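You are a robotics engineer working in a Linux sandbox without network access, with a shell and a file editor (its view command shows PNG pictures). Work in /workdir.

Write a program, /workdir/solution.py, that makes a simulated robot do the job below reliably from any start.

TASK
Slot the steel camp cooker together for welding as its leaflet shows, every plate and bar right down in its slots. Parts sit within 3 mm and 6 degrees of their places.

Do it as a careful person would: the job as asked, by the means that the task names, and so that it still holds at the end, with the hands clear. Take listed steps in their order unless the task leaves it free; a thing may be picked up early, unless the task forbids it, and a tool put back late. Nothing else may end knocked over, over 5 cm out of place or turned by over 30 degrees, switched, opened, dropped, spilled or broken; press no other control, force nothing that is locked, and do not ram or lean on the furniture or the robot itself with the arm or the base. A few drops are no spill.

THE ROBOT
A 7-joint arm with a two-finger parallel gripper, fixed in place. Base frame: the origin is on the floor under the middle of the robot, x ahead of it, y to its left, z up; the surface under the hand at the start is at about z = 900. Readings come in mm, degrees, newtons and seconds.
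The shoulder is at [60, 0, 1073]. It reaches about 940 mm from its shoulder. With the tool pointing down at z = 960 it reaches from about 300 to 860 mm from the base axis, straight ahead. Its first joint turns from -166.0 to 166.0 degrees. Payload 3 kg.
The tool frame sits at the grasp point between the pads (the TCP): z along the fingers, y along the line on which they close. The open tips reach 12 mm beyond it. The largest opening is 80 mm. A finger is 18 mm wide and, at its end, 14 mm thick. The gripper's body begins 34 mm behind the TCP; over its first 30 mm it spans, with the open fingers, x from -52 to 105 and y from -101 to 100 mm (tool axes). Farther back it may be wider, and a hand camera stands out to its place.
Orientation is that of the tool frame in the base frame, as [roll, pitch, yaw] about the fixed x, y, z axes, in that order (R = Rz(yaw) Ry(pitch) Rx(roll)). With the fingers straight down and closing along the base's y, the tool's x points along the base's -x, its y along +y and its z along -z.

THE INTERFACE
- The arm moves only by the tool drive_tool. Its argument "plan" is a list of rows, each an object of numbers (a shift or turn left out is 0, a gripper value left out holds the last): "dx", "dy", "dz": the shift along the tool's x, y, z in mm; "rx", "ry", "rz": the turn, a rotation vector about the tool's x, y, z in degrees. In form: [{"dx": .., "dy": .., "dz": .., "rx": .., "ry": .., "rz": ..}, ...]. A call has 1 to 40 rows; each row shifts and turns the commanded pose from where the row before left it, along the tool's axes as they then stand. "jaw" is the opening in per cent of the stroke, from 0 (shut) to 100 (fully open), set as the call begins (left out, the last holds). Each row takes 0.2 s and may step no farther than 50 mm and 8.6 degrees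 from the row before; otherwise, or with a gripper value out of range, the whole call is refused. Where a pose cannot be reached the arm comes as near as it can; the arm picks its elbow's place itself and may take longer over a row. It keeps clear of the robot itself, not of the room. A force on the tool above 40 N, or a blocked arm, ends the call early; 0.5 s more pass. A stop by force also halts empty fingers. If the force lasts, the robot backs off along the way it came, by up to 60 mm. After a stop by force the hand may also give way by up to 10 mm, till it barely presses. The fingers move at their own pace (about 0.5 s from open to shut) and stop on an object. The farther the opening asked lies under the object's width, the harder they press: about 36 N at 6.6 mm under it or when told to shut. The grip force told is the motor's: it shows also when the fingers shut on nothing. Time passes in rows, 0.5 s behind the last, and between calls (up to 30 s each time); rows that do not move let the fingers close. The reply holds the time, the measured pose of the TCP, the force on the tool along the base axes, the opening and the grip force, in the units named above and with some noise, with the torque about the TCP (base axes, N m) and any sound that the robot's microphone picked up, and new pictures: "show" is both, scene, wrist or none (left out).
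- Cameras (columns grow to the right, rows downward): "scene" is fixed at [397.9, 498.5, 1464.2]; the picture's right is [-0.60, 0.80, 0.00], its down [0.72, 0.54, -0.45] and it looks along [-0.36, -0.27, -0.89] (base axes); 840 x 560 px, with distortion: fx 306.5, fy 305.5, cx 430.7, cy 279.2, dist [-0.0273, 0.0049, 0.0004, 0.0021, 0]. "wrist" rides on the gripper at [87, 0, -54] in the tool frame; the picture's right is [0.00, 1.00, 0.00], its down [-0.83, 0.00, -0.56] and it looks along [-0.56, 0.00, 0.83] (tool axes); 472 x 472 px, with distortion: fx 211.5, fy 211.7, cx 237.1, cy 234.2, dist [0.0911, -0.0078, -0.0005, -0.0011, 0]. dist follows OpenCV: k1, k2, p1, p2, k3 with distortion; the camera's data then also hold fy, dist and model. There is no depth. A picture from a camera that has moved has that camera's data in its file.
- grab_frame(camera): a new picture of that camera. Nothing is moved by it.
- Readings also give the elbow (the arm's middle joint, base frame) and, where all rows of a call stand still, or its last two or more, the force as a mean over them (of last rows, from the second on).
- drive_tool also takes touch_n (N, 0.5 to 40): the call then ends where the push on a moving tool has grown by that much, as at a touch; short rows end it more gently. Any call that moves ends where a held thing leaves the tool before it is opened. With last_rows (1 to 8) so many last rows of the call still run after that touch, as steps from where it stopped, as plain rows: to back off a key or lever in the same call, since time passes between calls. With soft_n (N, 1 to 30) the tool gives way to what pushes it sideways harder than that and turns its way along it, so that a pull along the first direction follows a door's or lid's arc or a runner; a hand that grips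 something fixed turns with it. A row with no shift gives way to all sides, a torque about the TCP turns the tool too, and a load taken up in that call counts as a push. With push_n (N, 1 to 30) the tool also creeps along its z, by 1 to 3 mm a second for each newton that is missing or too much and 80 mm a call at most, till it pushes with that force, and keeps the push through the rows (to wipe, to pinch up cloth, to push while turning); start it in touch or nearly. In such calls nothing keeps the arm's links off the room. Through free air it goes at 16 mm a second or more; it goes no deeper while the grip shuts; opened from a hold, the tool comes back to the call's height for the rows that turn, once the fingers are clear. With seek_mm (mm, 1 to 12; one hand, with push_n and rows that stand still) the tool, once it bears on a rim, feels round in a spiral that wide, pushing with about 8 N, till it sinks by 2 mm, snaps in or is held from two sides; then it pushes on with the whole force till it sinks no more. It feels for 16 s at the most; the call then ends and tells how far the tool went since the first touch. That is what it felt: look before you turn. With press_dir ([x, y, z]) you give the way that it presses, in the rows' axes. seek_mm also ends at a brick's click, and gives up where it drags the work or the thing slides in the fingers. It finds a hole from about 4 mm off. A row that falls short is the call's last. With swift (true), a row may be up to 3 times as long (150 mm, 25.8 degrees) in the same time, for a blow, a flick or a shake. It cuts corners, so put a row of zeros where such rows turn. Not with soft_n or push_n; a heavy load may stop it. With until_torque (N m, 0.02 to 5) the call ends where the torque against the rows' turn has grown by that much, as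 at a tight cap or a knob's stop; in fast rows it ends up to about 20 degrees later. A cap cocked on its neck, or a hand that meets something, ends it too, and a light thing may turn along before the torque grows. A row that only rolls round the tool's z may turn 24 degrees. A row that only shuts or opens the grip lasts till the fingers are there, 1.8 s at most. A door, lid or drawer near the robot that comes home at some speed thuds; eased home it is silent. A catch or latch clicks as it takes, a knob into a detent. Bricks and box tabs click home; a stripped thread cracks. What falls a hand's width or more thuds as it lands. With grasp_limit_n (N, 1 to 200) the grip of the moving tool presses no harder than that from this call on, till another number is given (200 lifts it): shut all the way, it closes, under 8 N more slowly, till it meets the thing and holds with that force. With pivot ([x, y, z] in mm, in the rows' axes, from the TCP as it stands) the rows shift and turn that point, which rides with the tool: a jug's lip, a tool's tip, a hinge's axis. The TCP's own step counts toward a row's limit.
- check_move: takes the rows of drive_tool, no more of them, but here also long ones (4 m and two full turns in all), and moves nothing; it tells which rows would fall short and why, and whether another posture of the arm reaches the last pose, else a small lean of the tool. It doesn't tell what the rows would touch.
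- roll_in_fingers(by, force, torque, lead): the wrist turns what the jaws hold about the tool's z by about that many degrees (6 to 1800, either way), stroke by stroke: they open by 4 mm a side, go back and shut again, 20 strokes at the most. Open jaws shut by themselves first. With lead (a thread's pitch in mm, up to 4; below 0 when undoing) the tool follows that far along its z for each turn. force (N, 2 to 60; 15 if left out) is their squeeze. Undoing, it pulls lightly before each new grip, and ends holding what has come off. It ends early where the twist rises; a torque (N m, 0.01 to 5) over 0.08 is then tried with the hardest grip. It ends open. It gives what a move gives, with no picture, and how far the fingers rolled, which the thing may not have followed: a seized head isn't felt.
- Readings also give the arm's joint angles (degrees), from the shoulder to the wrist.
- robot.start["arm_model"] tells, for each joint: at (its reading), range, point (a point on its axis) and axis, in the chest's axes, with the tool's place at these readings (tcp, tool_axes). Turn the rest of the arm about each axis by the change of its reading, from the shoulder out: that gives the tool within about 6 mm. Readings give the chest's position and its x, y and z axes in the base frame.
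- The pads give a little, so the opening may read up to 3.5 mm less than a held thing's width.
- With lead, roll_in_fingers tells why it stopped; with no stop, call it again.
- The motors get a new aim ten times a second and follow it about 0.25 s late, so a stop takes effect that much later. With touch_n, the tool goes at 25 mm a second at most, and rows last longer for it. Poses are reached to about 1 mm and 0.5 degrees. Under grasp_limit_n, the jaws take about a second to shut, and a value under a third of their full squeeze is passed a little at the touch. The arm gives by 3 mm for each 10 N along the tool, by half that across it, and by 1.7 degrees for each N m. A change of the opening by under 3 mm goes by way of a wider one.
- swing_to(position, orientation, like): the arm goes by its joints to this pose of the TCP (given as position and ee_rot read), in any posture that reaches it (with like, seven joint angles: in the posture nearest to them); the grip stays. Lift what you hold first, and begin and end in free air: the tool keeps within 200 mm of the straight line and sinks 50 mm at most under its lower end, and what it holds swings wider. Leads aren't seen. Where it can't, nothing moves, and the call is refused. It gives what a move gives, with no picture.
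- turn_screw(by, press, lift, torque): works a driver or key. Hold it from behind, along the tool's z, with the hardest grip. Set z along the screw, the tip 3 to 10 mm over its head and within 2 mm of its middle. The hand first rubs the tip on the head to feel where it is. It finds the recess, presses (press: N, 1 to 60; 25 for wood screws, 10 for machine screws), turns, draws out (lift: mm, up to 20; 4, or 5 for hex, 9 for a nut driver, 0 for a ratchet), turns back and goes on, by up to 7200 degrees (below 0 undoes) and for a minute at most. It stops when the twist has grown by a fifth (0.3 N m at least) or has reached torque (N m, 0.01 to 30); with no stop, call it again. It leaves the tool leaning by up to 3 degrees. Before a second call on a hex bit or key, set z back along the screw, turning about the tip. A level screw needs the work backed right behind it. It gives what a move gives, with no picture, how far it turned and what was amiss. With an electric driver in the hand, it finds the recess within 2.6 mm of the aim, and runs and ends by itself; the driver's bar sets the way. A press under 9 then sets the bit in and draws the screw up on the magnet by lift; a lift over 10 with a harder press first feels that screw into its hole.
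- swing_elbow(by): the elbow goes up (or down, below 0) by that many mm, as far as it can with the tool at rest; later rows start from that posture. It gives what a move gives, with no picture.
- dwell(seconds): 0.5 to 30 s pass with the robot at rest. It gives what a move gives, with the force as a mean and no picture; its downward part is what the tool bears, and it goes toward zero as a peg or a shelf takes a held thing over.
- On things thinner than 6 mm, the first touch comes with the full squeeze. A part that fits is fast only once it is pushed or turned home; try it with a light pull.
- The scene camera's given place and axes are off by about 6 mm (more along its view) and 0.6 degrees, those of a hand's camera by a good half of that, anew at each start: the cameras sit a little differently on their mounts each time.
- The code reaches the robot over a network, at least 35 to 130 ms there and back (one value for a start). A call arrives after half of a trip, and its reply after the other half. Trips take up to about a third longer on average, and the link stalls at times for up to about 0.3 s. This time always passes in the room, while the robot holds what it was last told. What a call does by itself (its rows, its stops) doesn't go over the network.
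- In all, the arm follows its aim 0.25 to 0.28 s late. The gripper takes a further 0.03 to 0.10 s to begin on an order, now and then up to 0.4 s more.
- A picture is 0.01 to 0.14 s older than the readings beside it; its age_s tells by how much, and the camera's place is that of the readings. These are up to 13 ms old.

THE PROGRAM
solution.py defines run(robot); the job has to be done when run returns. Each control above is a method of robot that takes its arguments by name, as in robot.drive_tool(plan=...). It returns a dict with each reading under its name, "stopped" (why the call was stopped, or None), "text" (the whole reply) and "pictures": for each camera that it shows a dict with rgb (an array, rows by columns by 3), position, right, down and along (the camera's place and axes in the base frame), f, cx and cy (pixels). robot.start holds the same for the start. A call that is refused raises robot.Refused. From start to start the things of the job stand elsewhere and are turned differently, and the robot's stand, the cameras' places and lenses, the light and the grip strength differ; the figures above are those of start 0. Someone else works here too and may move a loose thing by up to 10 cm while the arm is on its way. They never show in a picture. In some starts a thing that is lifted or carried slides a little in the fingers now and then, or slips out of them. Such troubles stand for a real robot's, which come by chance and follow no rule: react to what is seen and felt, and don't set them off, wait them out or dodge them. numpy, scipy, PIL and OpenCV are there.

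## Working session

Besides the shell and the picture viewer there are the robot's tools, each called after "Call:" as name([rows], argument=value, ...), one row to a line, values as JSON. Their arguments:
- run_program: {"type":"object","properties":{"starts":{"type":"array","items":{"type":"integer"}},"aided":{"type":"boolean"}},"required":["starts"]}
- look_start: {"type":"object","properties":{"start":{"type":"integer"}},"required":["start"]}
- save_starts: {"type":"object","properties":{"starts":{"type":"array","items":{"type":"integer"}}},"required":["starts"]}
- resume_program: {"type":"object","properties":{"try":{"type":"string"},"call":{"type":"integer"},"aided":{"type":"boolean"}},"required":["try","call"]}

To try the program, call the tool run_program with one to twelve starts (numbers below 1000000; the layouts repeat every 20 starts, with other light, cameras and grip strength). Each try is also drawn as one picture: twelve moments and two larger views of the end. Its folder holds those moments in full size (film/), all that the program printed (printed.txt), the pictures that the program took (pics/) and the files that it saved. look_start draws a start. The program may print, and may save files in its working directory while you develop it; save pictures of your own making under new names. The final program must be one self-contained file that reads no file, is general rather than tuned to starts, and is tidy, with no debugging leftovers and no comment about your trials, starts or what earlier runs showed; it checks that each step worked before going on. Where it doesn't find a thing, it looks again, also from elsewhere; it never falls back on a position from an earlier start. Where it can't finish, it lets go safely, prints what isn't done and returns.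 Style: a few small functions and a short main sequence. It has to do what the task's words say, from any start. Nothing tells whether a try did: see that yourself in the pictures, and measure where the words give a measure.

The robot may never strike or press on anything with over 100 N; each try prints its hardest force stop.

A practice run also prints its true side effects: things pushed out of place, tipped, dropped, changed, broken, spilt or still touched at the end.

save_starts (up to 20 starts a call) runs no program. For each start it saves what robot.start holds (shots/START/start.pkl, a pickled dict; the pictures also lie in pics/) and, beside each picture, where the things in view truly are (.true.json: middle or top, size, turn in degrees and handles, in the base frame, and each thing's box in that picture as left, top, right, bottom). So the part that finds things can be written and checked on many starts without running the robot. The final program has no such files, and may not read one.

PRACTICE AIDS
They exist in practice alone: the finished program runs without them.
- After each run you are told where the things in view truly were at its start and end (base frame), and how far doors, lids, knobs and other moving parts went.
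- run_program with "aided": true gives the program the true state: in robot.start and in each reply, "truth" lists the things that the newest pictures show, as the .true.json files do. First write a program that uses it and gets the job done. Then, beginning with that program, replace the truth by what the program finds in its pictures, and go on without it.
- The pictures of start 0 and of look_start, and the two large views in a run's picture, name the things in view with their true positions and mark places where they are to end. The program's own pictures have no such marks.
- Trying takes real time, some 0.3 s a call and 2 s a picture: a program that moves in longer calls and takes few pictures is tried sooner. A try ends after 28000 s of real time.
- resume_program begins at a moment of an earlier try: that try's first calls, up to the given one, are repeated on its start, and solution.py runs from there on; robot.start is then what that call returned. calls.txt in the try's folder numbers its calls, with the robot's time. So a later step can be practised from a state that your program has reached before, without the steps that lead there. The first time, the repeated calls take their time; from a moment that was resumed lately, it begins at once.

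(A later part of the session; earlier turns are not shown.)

View /workdir/pics/sc0.png

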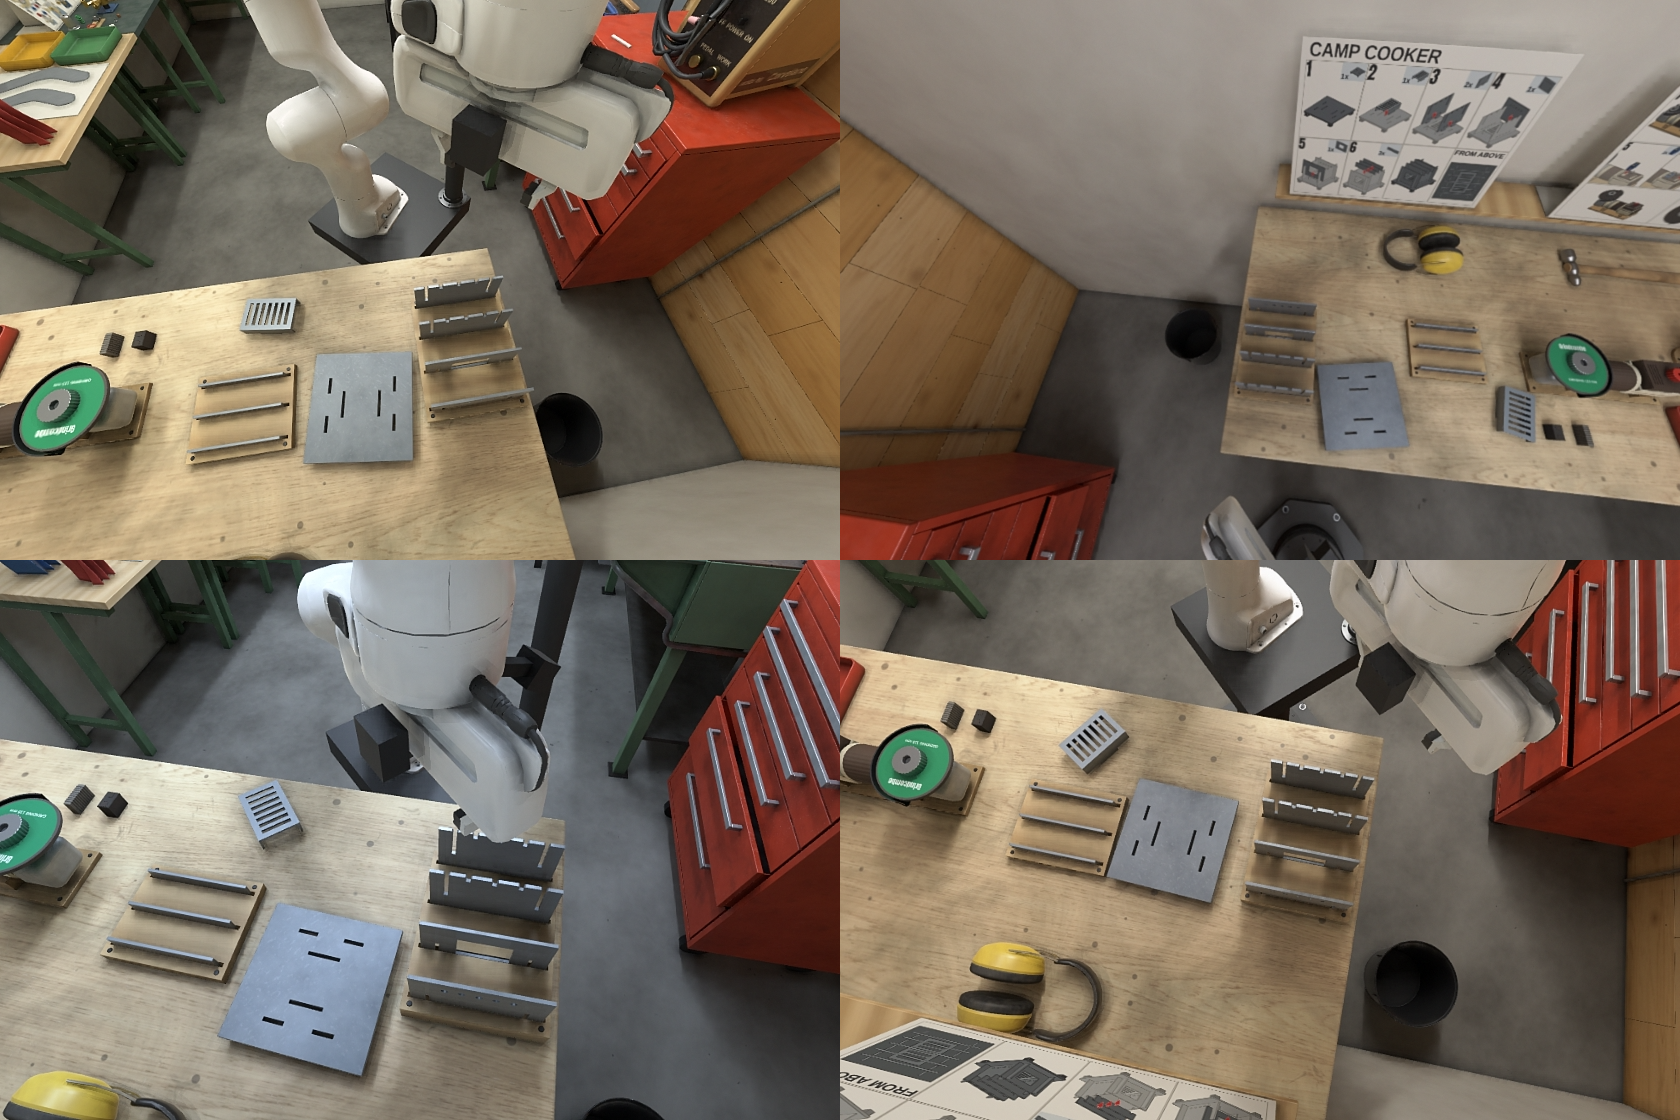

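View /workdir/pics/sc4.png

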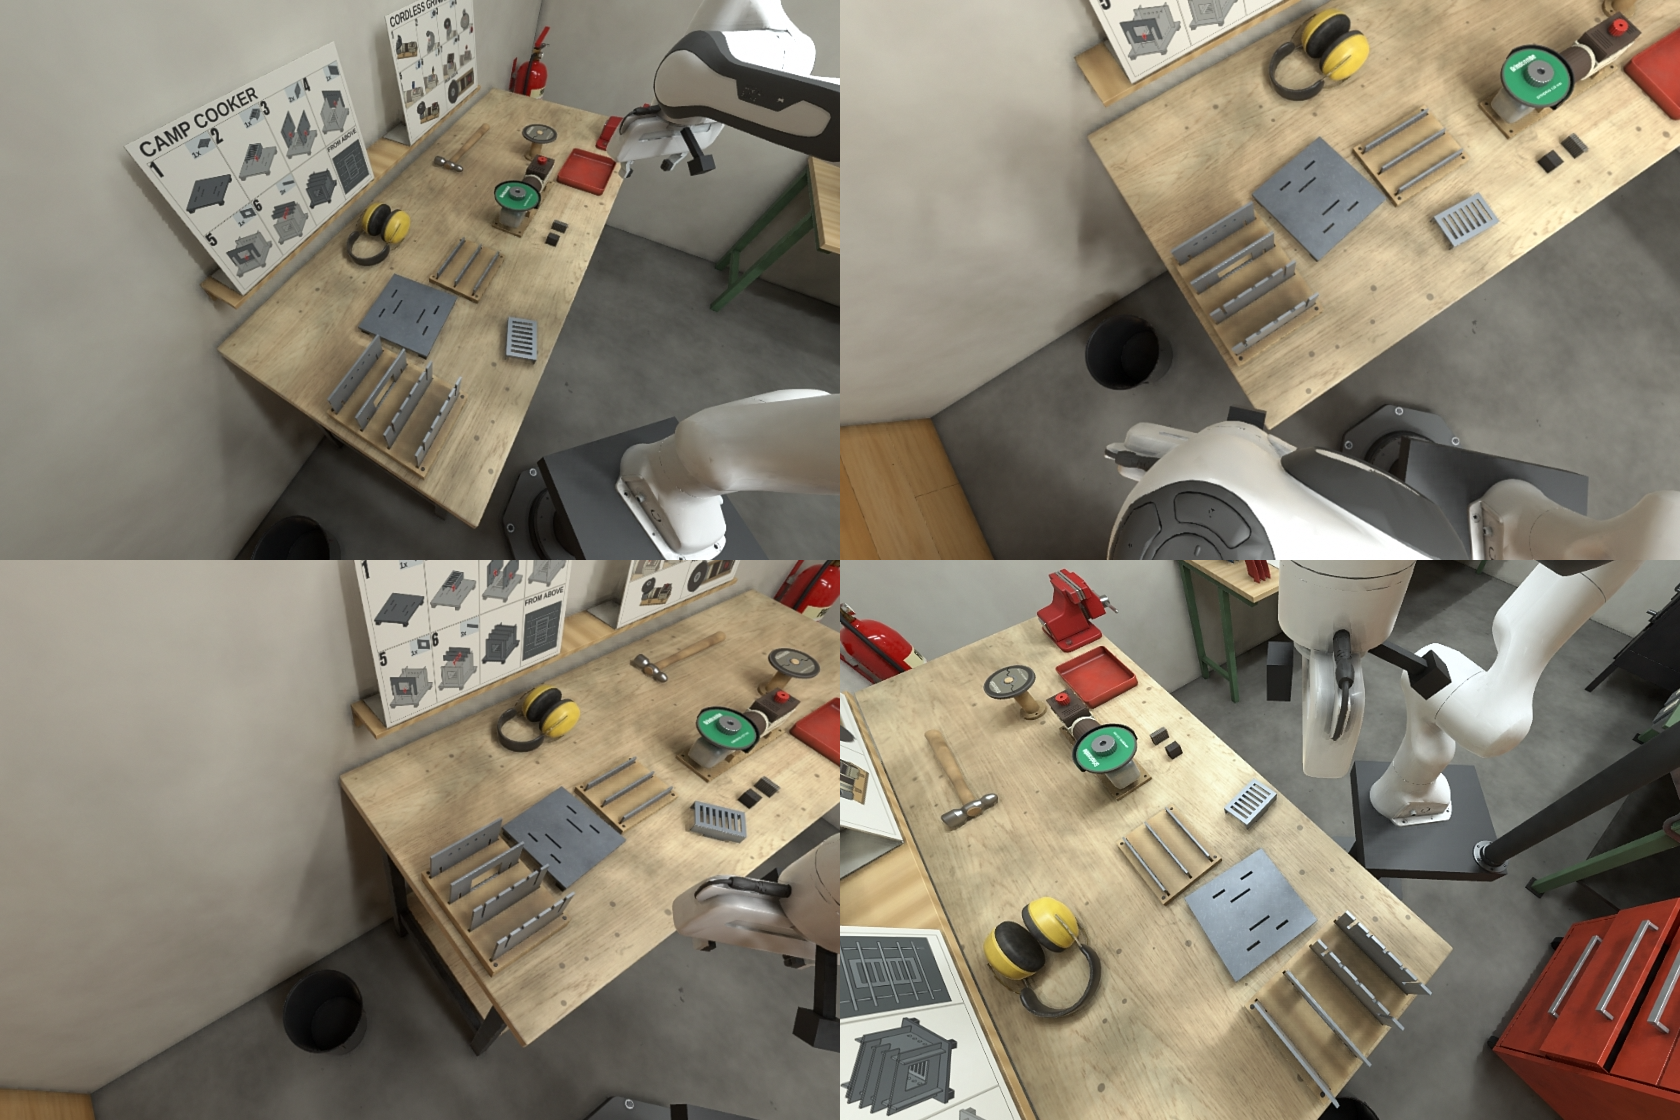

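View /workdir/pics/sc8.png

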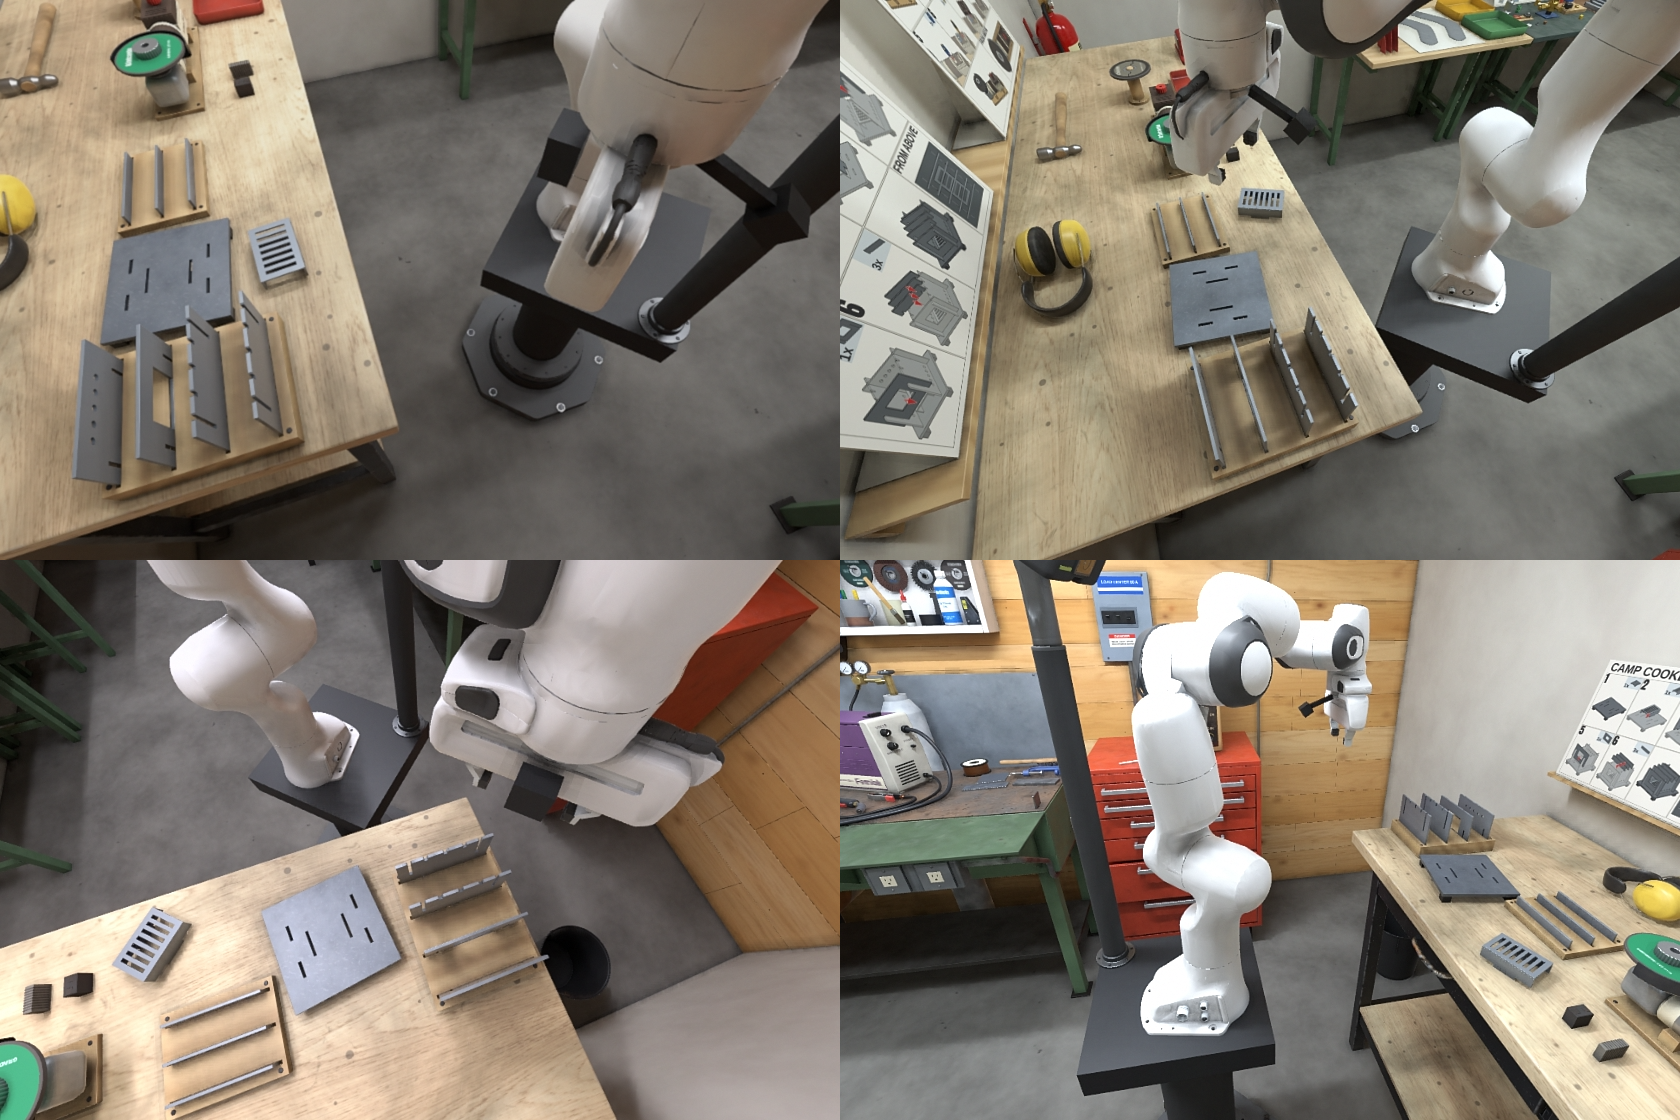

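View /workdir/pics/sc12.png

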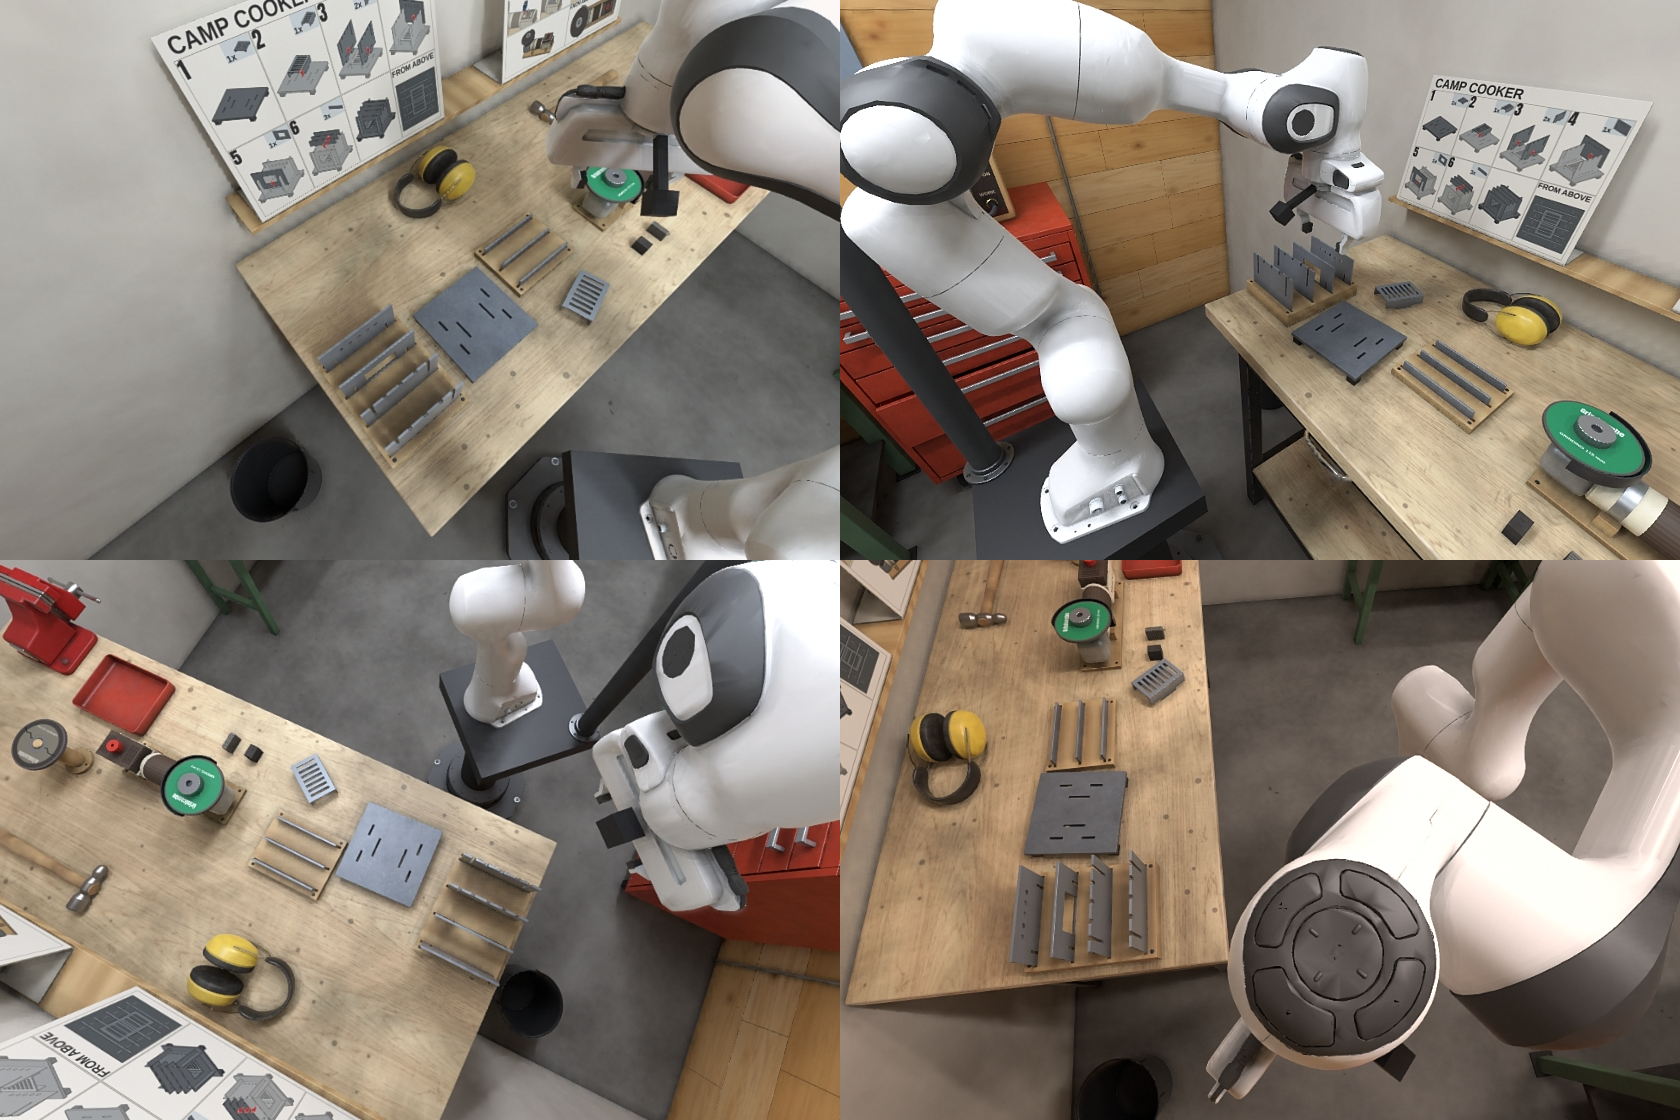

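View /workdir/pics/sc16.png

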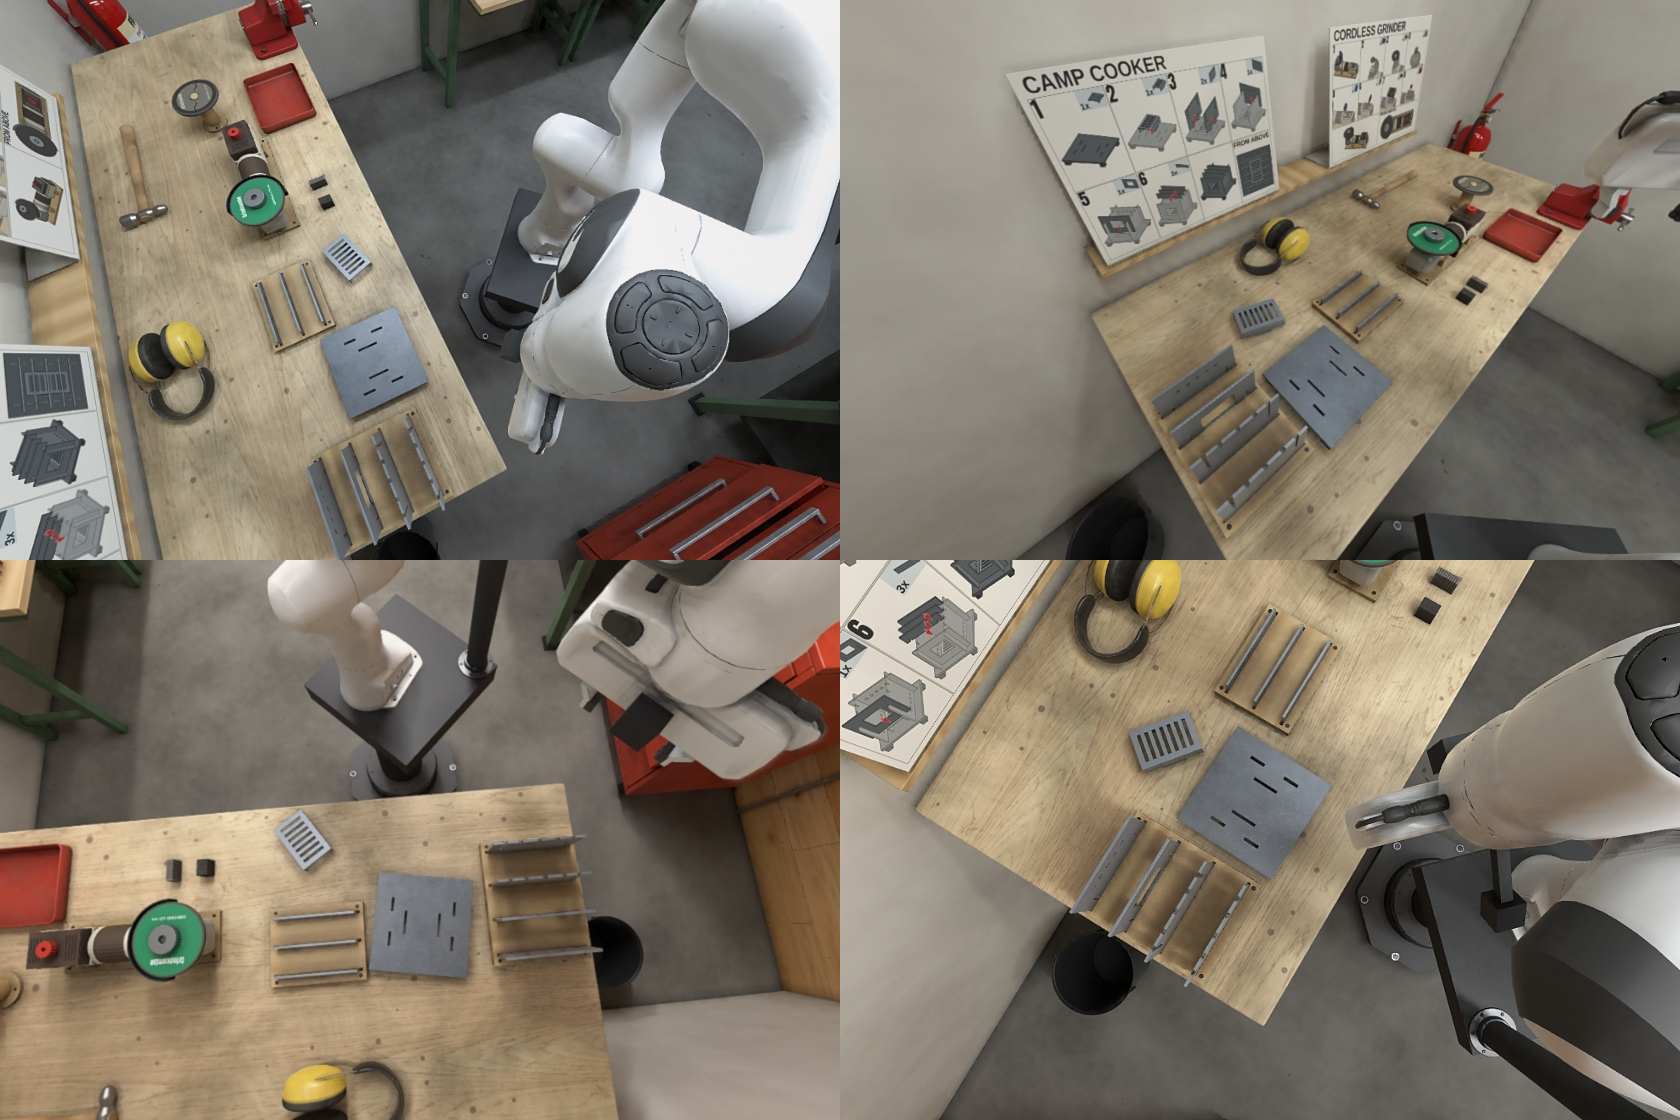

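```bash
mkdir -p /workdir/dev; cd /workdir; cat > dev/mv.py <<'EOF'
import numpy as np, pickle
from scipy.spatial.transform import Rotation as Rot

def down(yaw_deg, lean=0.0):
    """tool pointing down, its x along yaw; lean turns about tool y"""
    a=np.radians(yaw_deg); x=np.array([np.cos(a),np.sin(a),0]); z=np.array([0,0,-1.])
    return np.c_[x,np.cross(z,x),z]@Rot.from_rotvec([0,np.radians(lean),0]).as_matrix()
CAM=np.array([87,0,-54.])
class Arm:
    def __init__(s,robot):
        s.r=robot; s.last=robot.start; s.log=[]
    @property
    def p(s): return np.array(s.last['position'],float)
    @property
    def R(s): return Rot.from_euler('xyz',s.last['ee_rot'],degrees=True).as_matrix()
    def rows(s,p,R,step=40,turn=7,p0=None,R0=None):
        p0=s.p if p0 is None else p0; R0=s.R if R0 is None else R0
        rv=Rot.from_matrix(R0.T@R).as_rotvec()
        n=int(max(1,np.ceil(np.linalg.norm(p-p0)/step),np.ceil(np.degrees(np.linalg.norm(rv))/turn)))
        out=[]
        for i in range(n):
            Ri=R0@Rot.from_rotvec(rv*i/n).as_matrix()
            d=Ri.T@(p-p0)/n
            out.append(dict(zip(('dx','dy','dz','rx','ry','rz'),map(float,np.r_[d,np.degrees(rv)/n]))))
        return out
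    def go(s,p,R=None,step=40,turn=7,still=0,**kw):
        p=np.array(p,float); R=s.R if R is None else R
        rows=s.rows(p,R,step,turn)+[{'dz':0.0}]*still
        for i in range(0,len(rows),40):
            s.last=s.r.drive_tool(plan=rows[i:i+40],**kw)
        print('go',p.round(1),'err',(s.p-p).round(2),np.degrees(Rot.from_matrix(R.T@s.R).as_rotvec()).round(2),'F',s.last['contact_force'],'T',s.last['torque'],'op',s.last['opening'],'t',s.last['time'],s.last['stopped'],s.last['joint angles'])
        return s.last
    def snap(s,name,cam='wrist'):
        r=s.r.grab_frame(camera=cam)
        pickle.dump({'pic':r['pictures'][cam],'p':s.p,'R':s.R,'truth':r.get('truth'),'keys':{k:v for k,v in r.items() if k!='pictures'}},open(name+'.pkl','wb'))
        return r
    def cam_at(s,target,dist,yaw,lean):
        R=down(yaw,lean); along=R@np.array([-0.5633,0,0.8263])
        c=np.array(target,float)-dist*along
        return s.go(c-R@CAM,R,still=2)
EOF
cat dev/mv.py > solution.py; cat >> solution.py <<'EOF'
def run(robot):
    a=Arm(robot)
    print(robot.start['truth'])
    a.go([300,350,1200],down(225))
    print(a.last['text'])
    L=np.array([663,600,1220.]); u=np.array([.7071,-.7071,0]); v=np.array([.21,.21,.955])
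    a.cam_at(L,300,225,-35); a.snap('leaf')
    for j,vv in enumerate((45,-80)):
        for i,uu in enumerate((-150,-50,50,150)[::1 if j==0 else -1]):
            a.cam_at(L+u*uu+v*vv,190,225,-35); r=a.snap(f'leaf{j}{i}')
    print(r['text'])
    a.go([400,350,1200],down(225))
    a.cam_at([438,383,926],220,225,34); a.snap('base0')
    a.cam_at([438,383,926],170,225,34); a.snap('base1')
    a.cam_at([438,383,926],220,225,0); a.snap('base2')
    a.cam_at([424,135,930],200,217,34); a.snap('grate0')
    a.cam_at([424,135,930],130,217,34); a.snap('grate1')
    a.cam_at([424,135,930],150,217,0); a.snap('grate2')
    a.cam_at([424,135,915],160,217,-25); a.snap('grate3')
    a.cam_at([424,135,915],200,217,0)
    a.cam_at([424,135,915],200,127,0); a.snap('grate4')
    a.cam_at([424,135,915],160,127,-25); a.snap('grate5')
    a.go([400,200,1200],down(225))
EOF
```

```text
(no output)
```

Call:
run_program(starts=[0], aided=true)

```text
start 0: the program ran to its end; ended at 49 s after 40 calls; force stops 0; side effects: none; picture: runs/002_start0/film.png
truly, at the start (base frame, mm): cooker base middle [438.0, 383.0, 913.0], turned 128.0 degrees; fire grate middle [424.0, 135.0, 915.0], turned -143.0 degrees; side plate middle [196.0, 408.0, 960.0], turned -45.0 degrees; side plate middle [238.0, 450.0, 960.0], turned -45.0 degrees; door plate middle [281.0, 493.0, 954.0], turned -45.0 degrees; vent plate middle [323.0, 535.0, 954.0], turned -45.0 degrees; pot bar middle [532.0, 192.0, 919.0], turned -45.0 degrees; pot bar middle [567.0, 228.0, 919.0], turned -45.0 degrees; pot bar middle [603.0, 263.0, 919.0], turned -45.0 degrees
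truly, at the end (base frame, mm): cooker base middle [438.0, 383.0, 913.0], turned 128.0 degrees; fire grate middle [474.0, 72.0, 915.0], turned -142.0 degrees; side plate middle [196.0, 408.0, 960.0], turned -45.0 degrees; side plate middle [238.0, 450.0, 960.0], turned -45.0 degrees; door plate middle [281.0, 493.0, 954.0], turned -45.0 degrees; vent plate middle [323.0, 535.0, 954.0], turned -45.0 degrees; pot bar middle [532.0, 192.0, 919.0], turned -45.0 degrees; pot bar middle [567.0, 228.0, 919.0], turned -45.0 degrees; pot bar middle [603.0, 263.0, 919.0], turned -45.0 degrees; knurled lock nut middle [691.0, 61.0, 1021.0], turned -45.0 degrees; new grinding disc middle [691.0, 61.0, 1011.0], turned -45.0 degrees; burnt brush block middle [602.0, -27.0, 914.0], turned -45.0 degrees
truly, parts that move: left workbench drawer slides from 0 (shut) to 415 (open) mm: 0 at the start, 0 to 0 on the way, 0 at the end
 -0.8] T [0.01, -0.01, -0.04] op 80.2 t 17.8 None [49.6, 16.6, -10.6, 88.3, 8.5, 40.7, -9.3]
go [ 557.5  565.2 1216.5] err [0.23 3.62 0.42] [ 0.04 -0.   -0.08] F [0.2, -0.6, 0.2] T [0.04, 0.01, 0.01] op 80.2 t 19.6 None [59.9, 17.7, -12.6, 86.7, 2.1, 41.0, 2.9]
go [ 486.8  635.9 1216.5] err [-0.96 -1.39  1.72] [ 0.1  0.  -0. ] F [-0.1, 0.0, -0.2] T [0.01, 0.03, -0.04] op 80.2 t 21.4 None [66.8, 19.7, -11.6, 83.4, -4.5, 43.1, 14.4]
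taken
go [ 400.  350. 1200.] err [-2.1  0.2 -1.8] [-0.4 -0.4 -0.3] F [0.1, -0.7, 0.3] T [-0.01, 0.03, 0.01] op 80.2 t 23.9 None [63.2, -14.4, -15.3, 115.2, -3.5, 78.3, 3.8]
go [ 466.9  411.9 1052.6] err [ 3.12 -3.68 -2.39] [0.09 0.3  0.16] F [-0.7, 0.5, -0.3] T [-0.02, -0.02, 0.0] op 80.2 t 25.9 None [56.6, 31.2, -15.8, 76.5, 5.7, 107.6, -4.4]
go [ 467.1  412.1 1002.6] err [0.34 1.14 0.61] [0.09 0.2  0.17] F [0.5, -0.7, 0.2] T [0.02, 0.0, 0.01] op 80.2 t 27.5 None [58.1, 33.2, -17.0, 80.6, 7.0, 101.8, -4.6]
go [ 411.9  356.9 1053.8] err [-0.09  3.31  0.51] [-0.1 -0.2 -0. ] F [-0.4, 0.0, -0.2] T [0.01, 0.02, 0.04] op 80.2 t 29.7 None [63.2, -6.8, -17.2, 128.8, -2.3, 57.5, 2.4]
go [ 456.7  159.6 1036.6] err [0.5  0.36 2.41] [-0.3  0.1  0. ] F [-0.6, 0.2, -0.9] T [0.02, -0.01, -0.03] op 80.2 t 32.1 None [50.6, 2.7, -25.9, 118.4, -5.5, 92.6, -11.1]
go [457.  159.8 966.6] err [-0.27  0.05 -1.59] [ 0.08 -0.1   0.33] F [0.2, 0.5, -0.7] T [0.02, 0.0, 0.01] op 80.2 t 33.6 None [49.4, 8.2, -25.0, 123.7, -4.1, 82.0, -11.3]
go [426.  136.5 999.9] err [-1.2  -0.01  0.66] [ 0.1  0.1 -0.2] F [-0.7, -0.6, 0.1] T [0.0, 0.06, 0.01] op 80.2 t 35.9 None [49.3, -25.0, -29.1, 152.6, -15.6, 50.6, -4.6]
go [395.3 113.4 984.6] err [ 0.26 -2.1  -1.26] [-0.3  0.   0. ] F [0.3, -0.5, 0.6] T [-0.02, -0.02, 0.03] op 80.2 t 38.0 None [45.8, -43.0, -44.2, 173.5, -42.0, 22.9, 4.3]
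go [ 403.5  119.6 1026.3] err [-0.71  1.44  1.04] [ 0.4 -0.1  0. ] F [0.0, 0.3, -0.7] T [-0.02, 0.01, -0.01] op 80.2 t 40.0 None [58.4, -37.5, -38.0, 154.0, -26.1, 59.7, 3.4]
go [ 408.6  155.5 1026.3] err [-0.26  0.11 -1.56] [-0.   0.2  0. ] F [0.3, 1.2, -0.3] T [-0.01, 0.01, -0.02] op 80.2 t 43.6 None [44.1, -27.6, -19.9, 152.2, -11.0, 54.5, 85.7]
go [402.4 163.7 984.6] err [ 1.6  -1.06  0.24] [ 0.1  0.2 -0. ] F [-0.2, -0.7, -0.2] T [0.02, -0.01, -0.01] op 80.2 t 45.6 None [37.0, -21.7, -3.4, 156.3, -35.1, 49.8, 111.0]
go [ 400.  200. 1200.] err [-2.   0.2 -1.3] [-0.1 -0.2 -0.3] F [0.1, -0.6, 0.0] T [-0.03, 0.03, 0.02] op 80.2 t 49.4 None [66.6, -35.1, -27.5, 129.3, -15.4, 82.7, 0.2]
```

```bash
cd /workdir/runs/002_start0; ls . pics film; head -c 5000 printed.txt; cat calls.txt | cut -c1-300 | head -20; python3 -c "
import pickle,numpy as np,cv2
L=lambda n:pickle.load(open(n+'.pkl','rb'))['pic']['rgb'][::-1,::-1,::-1]
cv2.imwrite('/workdir/pics/leafA.png',np.vstack([np.hstack([L(f'leaf{j}{i}') for i in range(4)]) for j in range(2)]))
cv2.imwrite('/workdir/pics/leafB.png',cv2.resize(L('leaf'),None,fx=2.5,fy=2.5,interpolation=cv2.INTER_CUBIC))
"
```

```text
.:
base0.pkl
base1.pkl
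base2.pkl
calls.txt
film
film.png
grate0.pkl
grate1.pkl
grate2.pkl
grate3.pkl
grate4.pkl
grate5.pkl
leaf.pkl
leaf00.pkl
leaf01.pkl
leaf02.pkl
leaf03.pkl
leaf10.pkl
leaf11.pkl
leaf12.pkl
leaf13.pkl
pics
printed.txt
solution.py

film:
00_0s.png
01_7s.png
02_13s.png
03_13s.png
04_20s.png
05_26s.png
06_32s.png
07_38s.png
08_44s.png
09_44s.png
10_49s.png
11_49s.png

pics:
000_scene.json
000_scene.png
000_wrist.json
000_wrist.png
003_wrist.json
003_wrist.png
006_wrist.json
006_wrist.png
008_wrist.json
008_wrist.png
010_wrist.json
010_wrist.png
013_wrist.json
013_wrist.png
015_wrist.json
015_wrist.png
017_wrist.json
017_wrist.png
020_wrist.json
020_wrist.png
022_wrist.json
022_wrist.png
026_wrist.json
026_wrist.png
028_wrist.json
028_wrist.png
030_wrist.json
030_wrist.png
033_wrist.json
033_wrist.png
035_wrist.json
035_wrist.png
037_wrist.json
037_wrist.png
040_wrist.json
040_wrist.png
044_wrist.json
044_wrist.png
046_wrist.json
046_wrist.png
[{'name': 'cooker base', 'centre': [438.0, 383.0, 913.0], 'size': [170.0, 170.0, 26.0], 'yaw': 128.0, 'tilt': 0, 'foot_top_z': [900.0, 926.0]}, {'name': 'fire grate', 'centre': [424.0, 135.0, 915.0], 'size': [63.0, 96.0, 30.0], 'yaw': -143.0, 'tilt': 0, 'foot_top_z': [900.0, 930.0]}, {'name': 'side plate', 'centre': [196.0, 408.0, 960.0], 'size': [150.0, 4.0, 111.0], 'yaw': -45.0, 'tilt': 0, 'foot_top_z': [904.0, 1015.0]}, {'name': 'side plate', 'centre': [238.0, 450.0, 960.0], 'size': [150.0, 4.0, 111.0], 'yaw': -45.0, 'tilt': 0, 'foot_top_z': [904.0, 1015.0]}, {'name': 'door plate', 'centre': [281.0, 493.0, 954.0], 'size': [150.0, 4.0, 100.0], 'yaw': -45.0, 'tilt': 0, 'foot_top_z': [904.0, 1004.0]}, {'name': 'vent plate', 'centre': [323.0, 535.0, 954.0], 'size': [150.0, 4.0, 100.0], 'yaw': -45.0, 'tilt': 0, 'foot_top_z': [904.0, 1004.0]},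 {'name': 'pot bar', 'centre': [532.0, 192.0, 919.0], 'size': [144.0, 4.0, 30.0], 'yaw': -45.0, 'tilt': 0, 'foot_top_z': [904.0, 934.0]}, {'name': 'pot bar', 'centre': [567.0, 228.0, 919.0], 'size': [144.0, 4.0, 30.0], 'yaw': -45.0, 'tilt': 0, 'foot_top_z': [904.0, 934.0]}, {'name': 'pot bar', 'centre': [603.0, 263.0, 919.0], 'size': [144.0, 4.0, 30.0], 'yaw': -45.0, 'tilt': 0, 'foot_top_z': [904.0, 934.0]}]
go [ 300.  350. 1200.] err [1.  1.1 0.9] [ 0.   0.2 -0.1] F [0.6, -0.4, -1.2] T [0.02, 0.01, 0.02] op 80.2 t 2.0 None [76.5, -25.4, -17.0, 124.3, -7.2, 80.5, 17.1]
time: 2.0
position: [301.0, 351.1, 1200.9]
ee_rot: [-180.0, -0.2, -134.9]
contact_force: [0.6, -0.4, -1.2]
torque: [0.02, 0.01, 0.02]
opening: 80.2
finger_force: 0.1
joint angles: [76.5, -25.4, -17.0, 124.3, -7.2, 80.5, 17.1]
elbow: [65.4, -67.6, 1391.2]
joints allow a turn about the tool's z of: [110.0, -270.0]
chest position: [-0.0, -0.0, 1073.0]
chest axes: [[1.0, 0.0, 0.0], [0.0, 1.0, 0.0], [0.0, 0.0, 1.0]]
go [ 536.9  473.9 1331.8] err [ 0.33 -1.47  2.6 ] [-0.2 -0.2 -0. ] F [0.5, -0.6, -0.1] T [0.0, 0.01, -0.02] op 80.2 t 4.7 None [69.2, 2.1, -25.1, 90.4, 1.8, 52.4, -1.4]
go [ 513.   662.1 1335.9] err [-0.91 -0.14 -6.06] [ 0.14 -0.   -0.08] F [0.1, -0.1, 0.0] T [0.0, 0.01, 0.04] op 80.2 t 7.2 None [64.2, 43.8, -20.8, 28.3, 9.6, 74.6, 8.7]
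go [ 583.7  591.4 1335.9] err [-0.12 -0.23  3.04] [ 0.14 -0.   -0.08] F [0.4, -0.4, 0.1] T [-0.01, 0.0, -0.04] op 80.2 t 9.0 None [56.3, 34.2, -14.4, 43.2, 7.3, 68.3, 1.2]
go [ 654.4  520.7 1335.9] err [ 1.87 -3.22  0.54] [-0.13 -0.1   0.25] F [0.1, 0.3, -1.0] T [0.05, -0.05, -0.01] op 80.2 t 10.8 None [47.1, 33.4, -13.0, 44.6, 11.9, 67.8, -7.5]
go [ 725.1  450.  1335.9] err [-9.04  7.19 -1.06] [-0.03 -0.2   0.25] F [0.0, -0.3, 0.5] T [0.01, 0.06, -0.03] op 80.2 t 13.0 None [36.6, 43.6, -10.4, 26.7, 15.5, 75.7, -12.7]
go [ 698.9  423.8 1216.5] err [ 0.91  1.34 -0.88] [ 0.14  0.2  -0.08] F [-0.4, -0.3, -0.6] T [0.0, -0.03, 0.0] op 80.2 t 16.0 None [41.9, 20.6, -11.4, 82.1, 15.8, 44.3, -20.6]
go [ 628.2  494.5 1216.5] err [ 0.02 -3.77 -0.38] [ 0.04 -0.   -0.08] F [1.0, -0.9, -0.8] T [0.01, -0.01, -0.04] op 80.2 t 17.8 None [49.6, 16.6, -10.6, 88.3, 8.5, 40.7, -9.3]
go [ 557.5  565.2 1216.5] err [0.23 3.62 0.42] [ 0.04 -0.   -0.08] F [0.2, -0.6, 0.2] T [0.04, 0.01, 0.01] op 80.2 t 19.6 None [59.9, 17.7, -12.6, 86.7, 2.1, 41.0, 2.9]
go [ 486.8  635.9 1216.5] err [-0.96 -1.39  1.72] [ 0.1  0.  -0. ] F [-0.1, 0.0, -0.2] T [0.01, 0.03, -0.04] op 80.2 t 21.4 None [66.8, 19.7, -11.6, 83.4, -4.5, 43.1, 14.4]
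taken
go [ 400.  350. 1200.] err [-2.1  0.2 -1.8] [-0.4 -0.4 -0.3] F [0.1, -0.7, 0.3] T [-0.01, 0.03, 0.01] op 80.2 t 23.9 None [63.2, -14.4, -15.3, 115.2, -3.5, 78.3, 3.8]
go [ 466.9  411.9 1052.6] err [ 3.12 -3.68 -2.39] [0.09 0.3  0.16] F [-0.7, 0.5, -0.3] T [-0.02, -0.02, 0.0] op 80.2 t 25.9 None [56.6, 31.2, -15.8, 76.5, 5.7, 107.6, -4.4]
go [ 467.1  412.1 1002.6] err [0.34 1.14 0.61] [0.09 0.2  0.17] F [0.5, -0.7, 0.2] T [0.02, 0.0, 0.01] op 80.2 t 27.5 None [58.1, 33.2, -17.0, 80.6, 7.0, 101.8, -4.6]
go [ 411.9  356.9 1053.8] err [-0.09  3.31  0.51] [-0.1 -0.2 -0. ] F [-0.4, 0.0, -0.2] T [0.01, 0.02, 0.04] op 80.2 t 29.7 None [63.2, -6.8, -17.2, 128.8, -2.3, 57.5, 2.4]
go [ 456.7  159.6 1036.6] err [0.5  0.36 2.41] [-0.3  0.1  0. ] F [-0.6, 0.2, -0.9] T [0.02, -0.01, -0.03] op 80.2 t 32.1 None [50.6, 2.7, -25.9, 118.4, -5.5, 92.6, -11.1]
go [457.  159.8 966.6] err [-0.27  0.05 -1.59] [ 0.08 -0.1   0.33] F [0.2, 0.5, -0.7] T [0.02, 0.0, 0.01] op 80.2 t 33.6 None [49.4, 8.2, -25.0, 123.7, -4.1, 82.0, -11.3]
go [426.  136.5 999.9] err [-1.2  -0.01  0.66] [ 0.1  0.1 -0.2] F [-0.7, -0.6, 0.1] T [0.0, 0.06, 0.01] op 80.2 t 35.9 None [49.3, -25.0, -29.1, 152.6, -15.6, 50.6, -4.6]
go [395.3 113.4 984.6] err [ 0.26 -2.1  -1.26] [-0.3  0.   0. ] F [0.3, -0.5, 0.6] T [-0.02, -0.02, 0.03] op 80.2 t 38.0 None [45.8, -43.0, -44.2, 173.5, -42.0, 22.9, 4.3]
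go [ 403.5  119.6 1026.3] err [-0.71  1.44  1.04] [ 0.4 -0.1  0. ] F [0.0, 0.3, -0.7] T [-0.02, 0.01, -0.01] op 80.2 t 40.0 None [58.4, -37.5, -38.0, 154.0, -26.1, 59.7, 3.4]
go [ 408.6  155.5 1026.3] err [-0.26  0.11 -1.56] [-0.1 2.0 s drive_tool
2 4.7 s drive_tool
3 4.8 s grab_frame
4 7.2 s drive_tool
5 7.4 s grab_frame
6 9.0 s drive_tool
7 9.1 s grab_frame
8 10.8 s drive_tool
9 10.9 s grab_frame
10 13.0 s drive_tool
11 13.1 s grab_frame
12 16.0 s drive_tool
13 16.1 s grab_frame
14 17.8 s drive_tool
15 17.9 s grab_frame
16 19.6 s drive_tool
17 19.8 s grab_frame
18 21.4 s drive_tool
19 21.6 s grab_frame
20 23.9 s drive_tool
```

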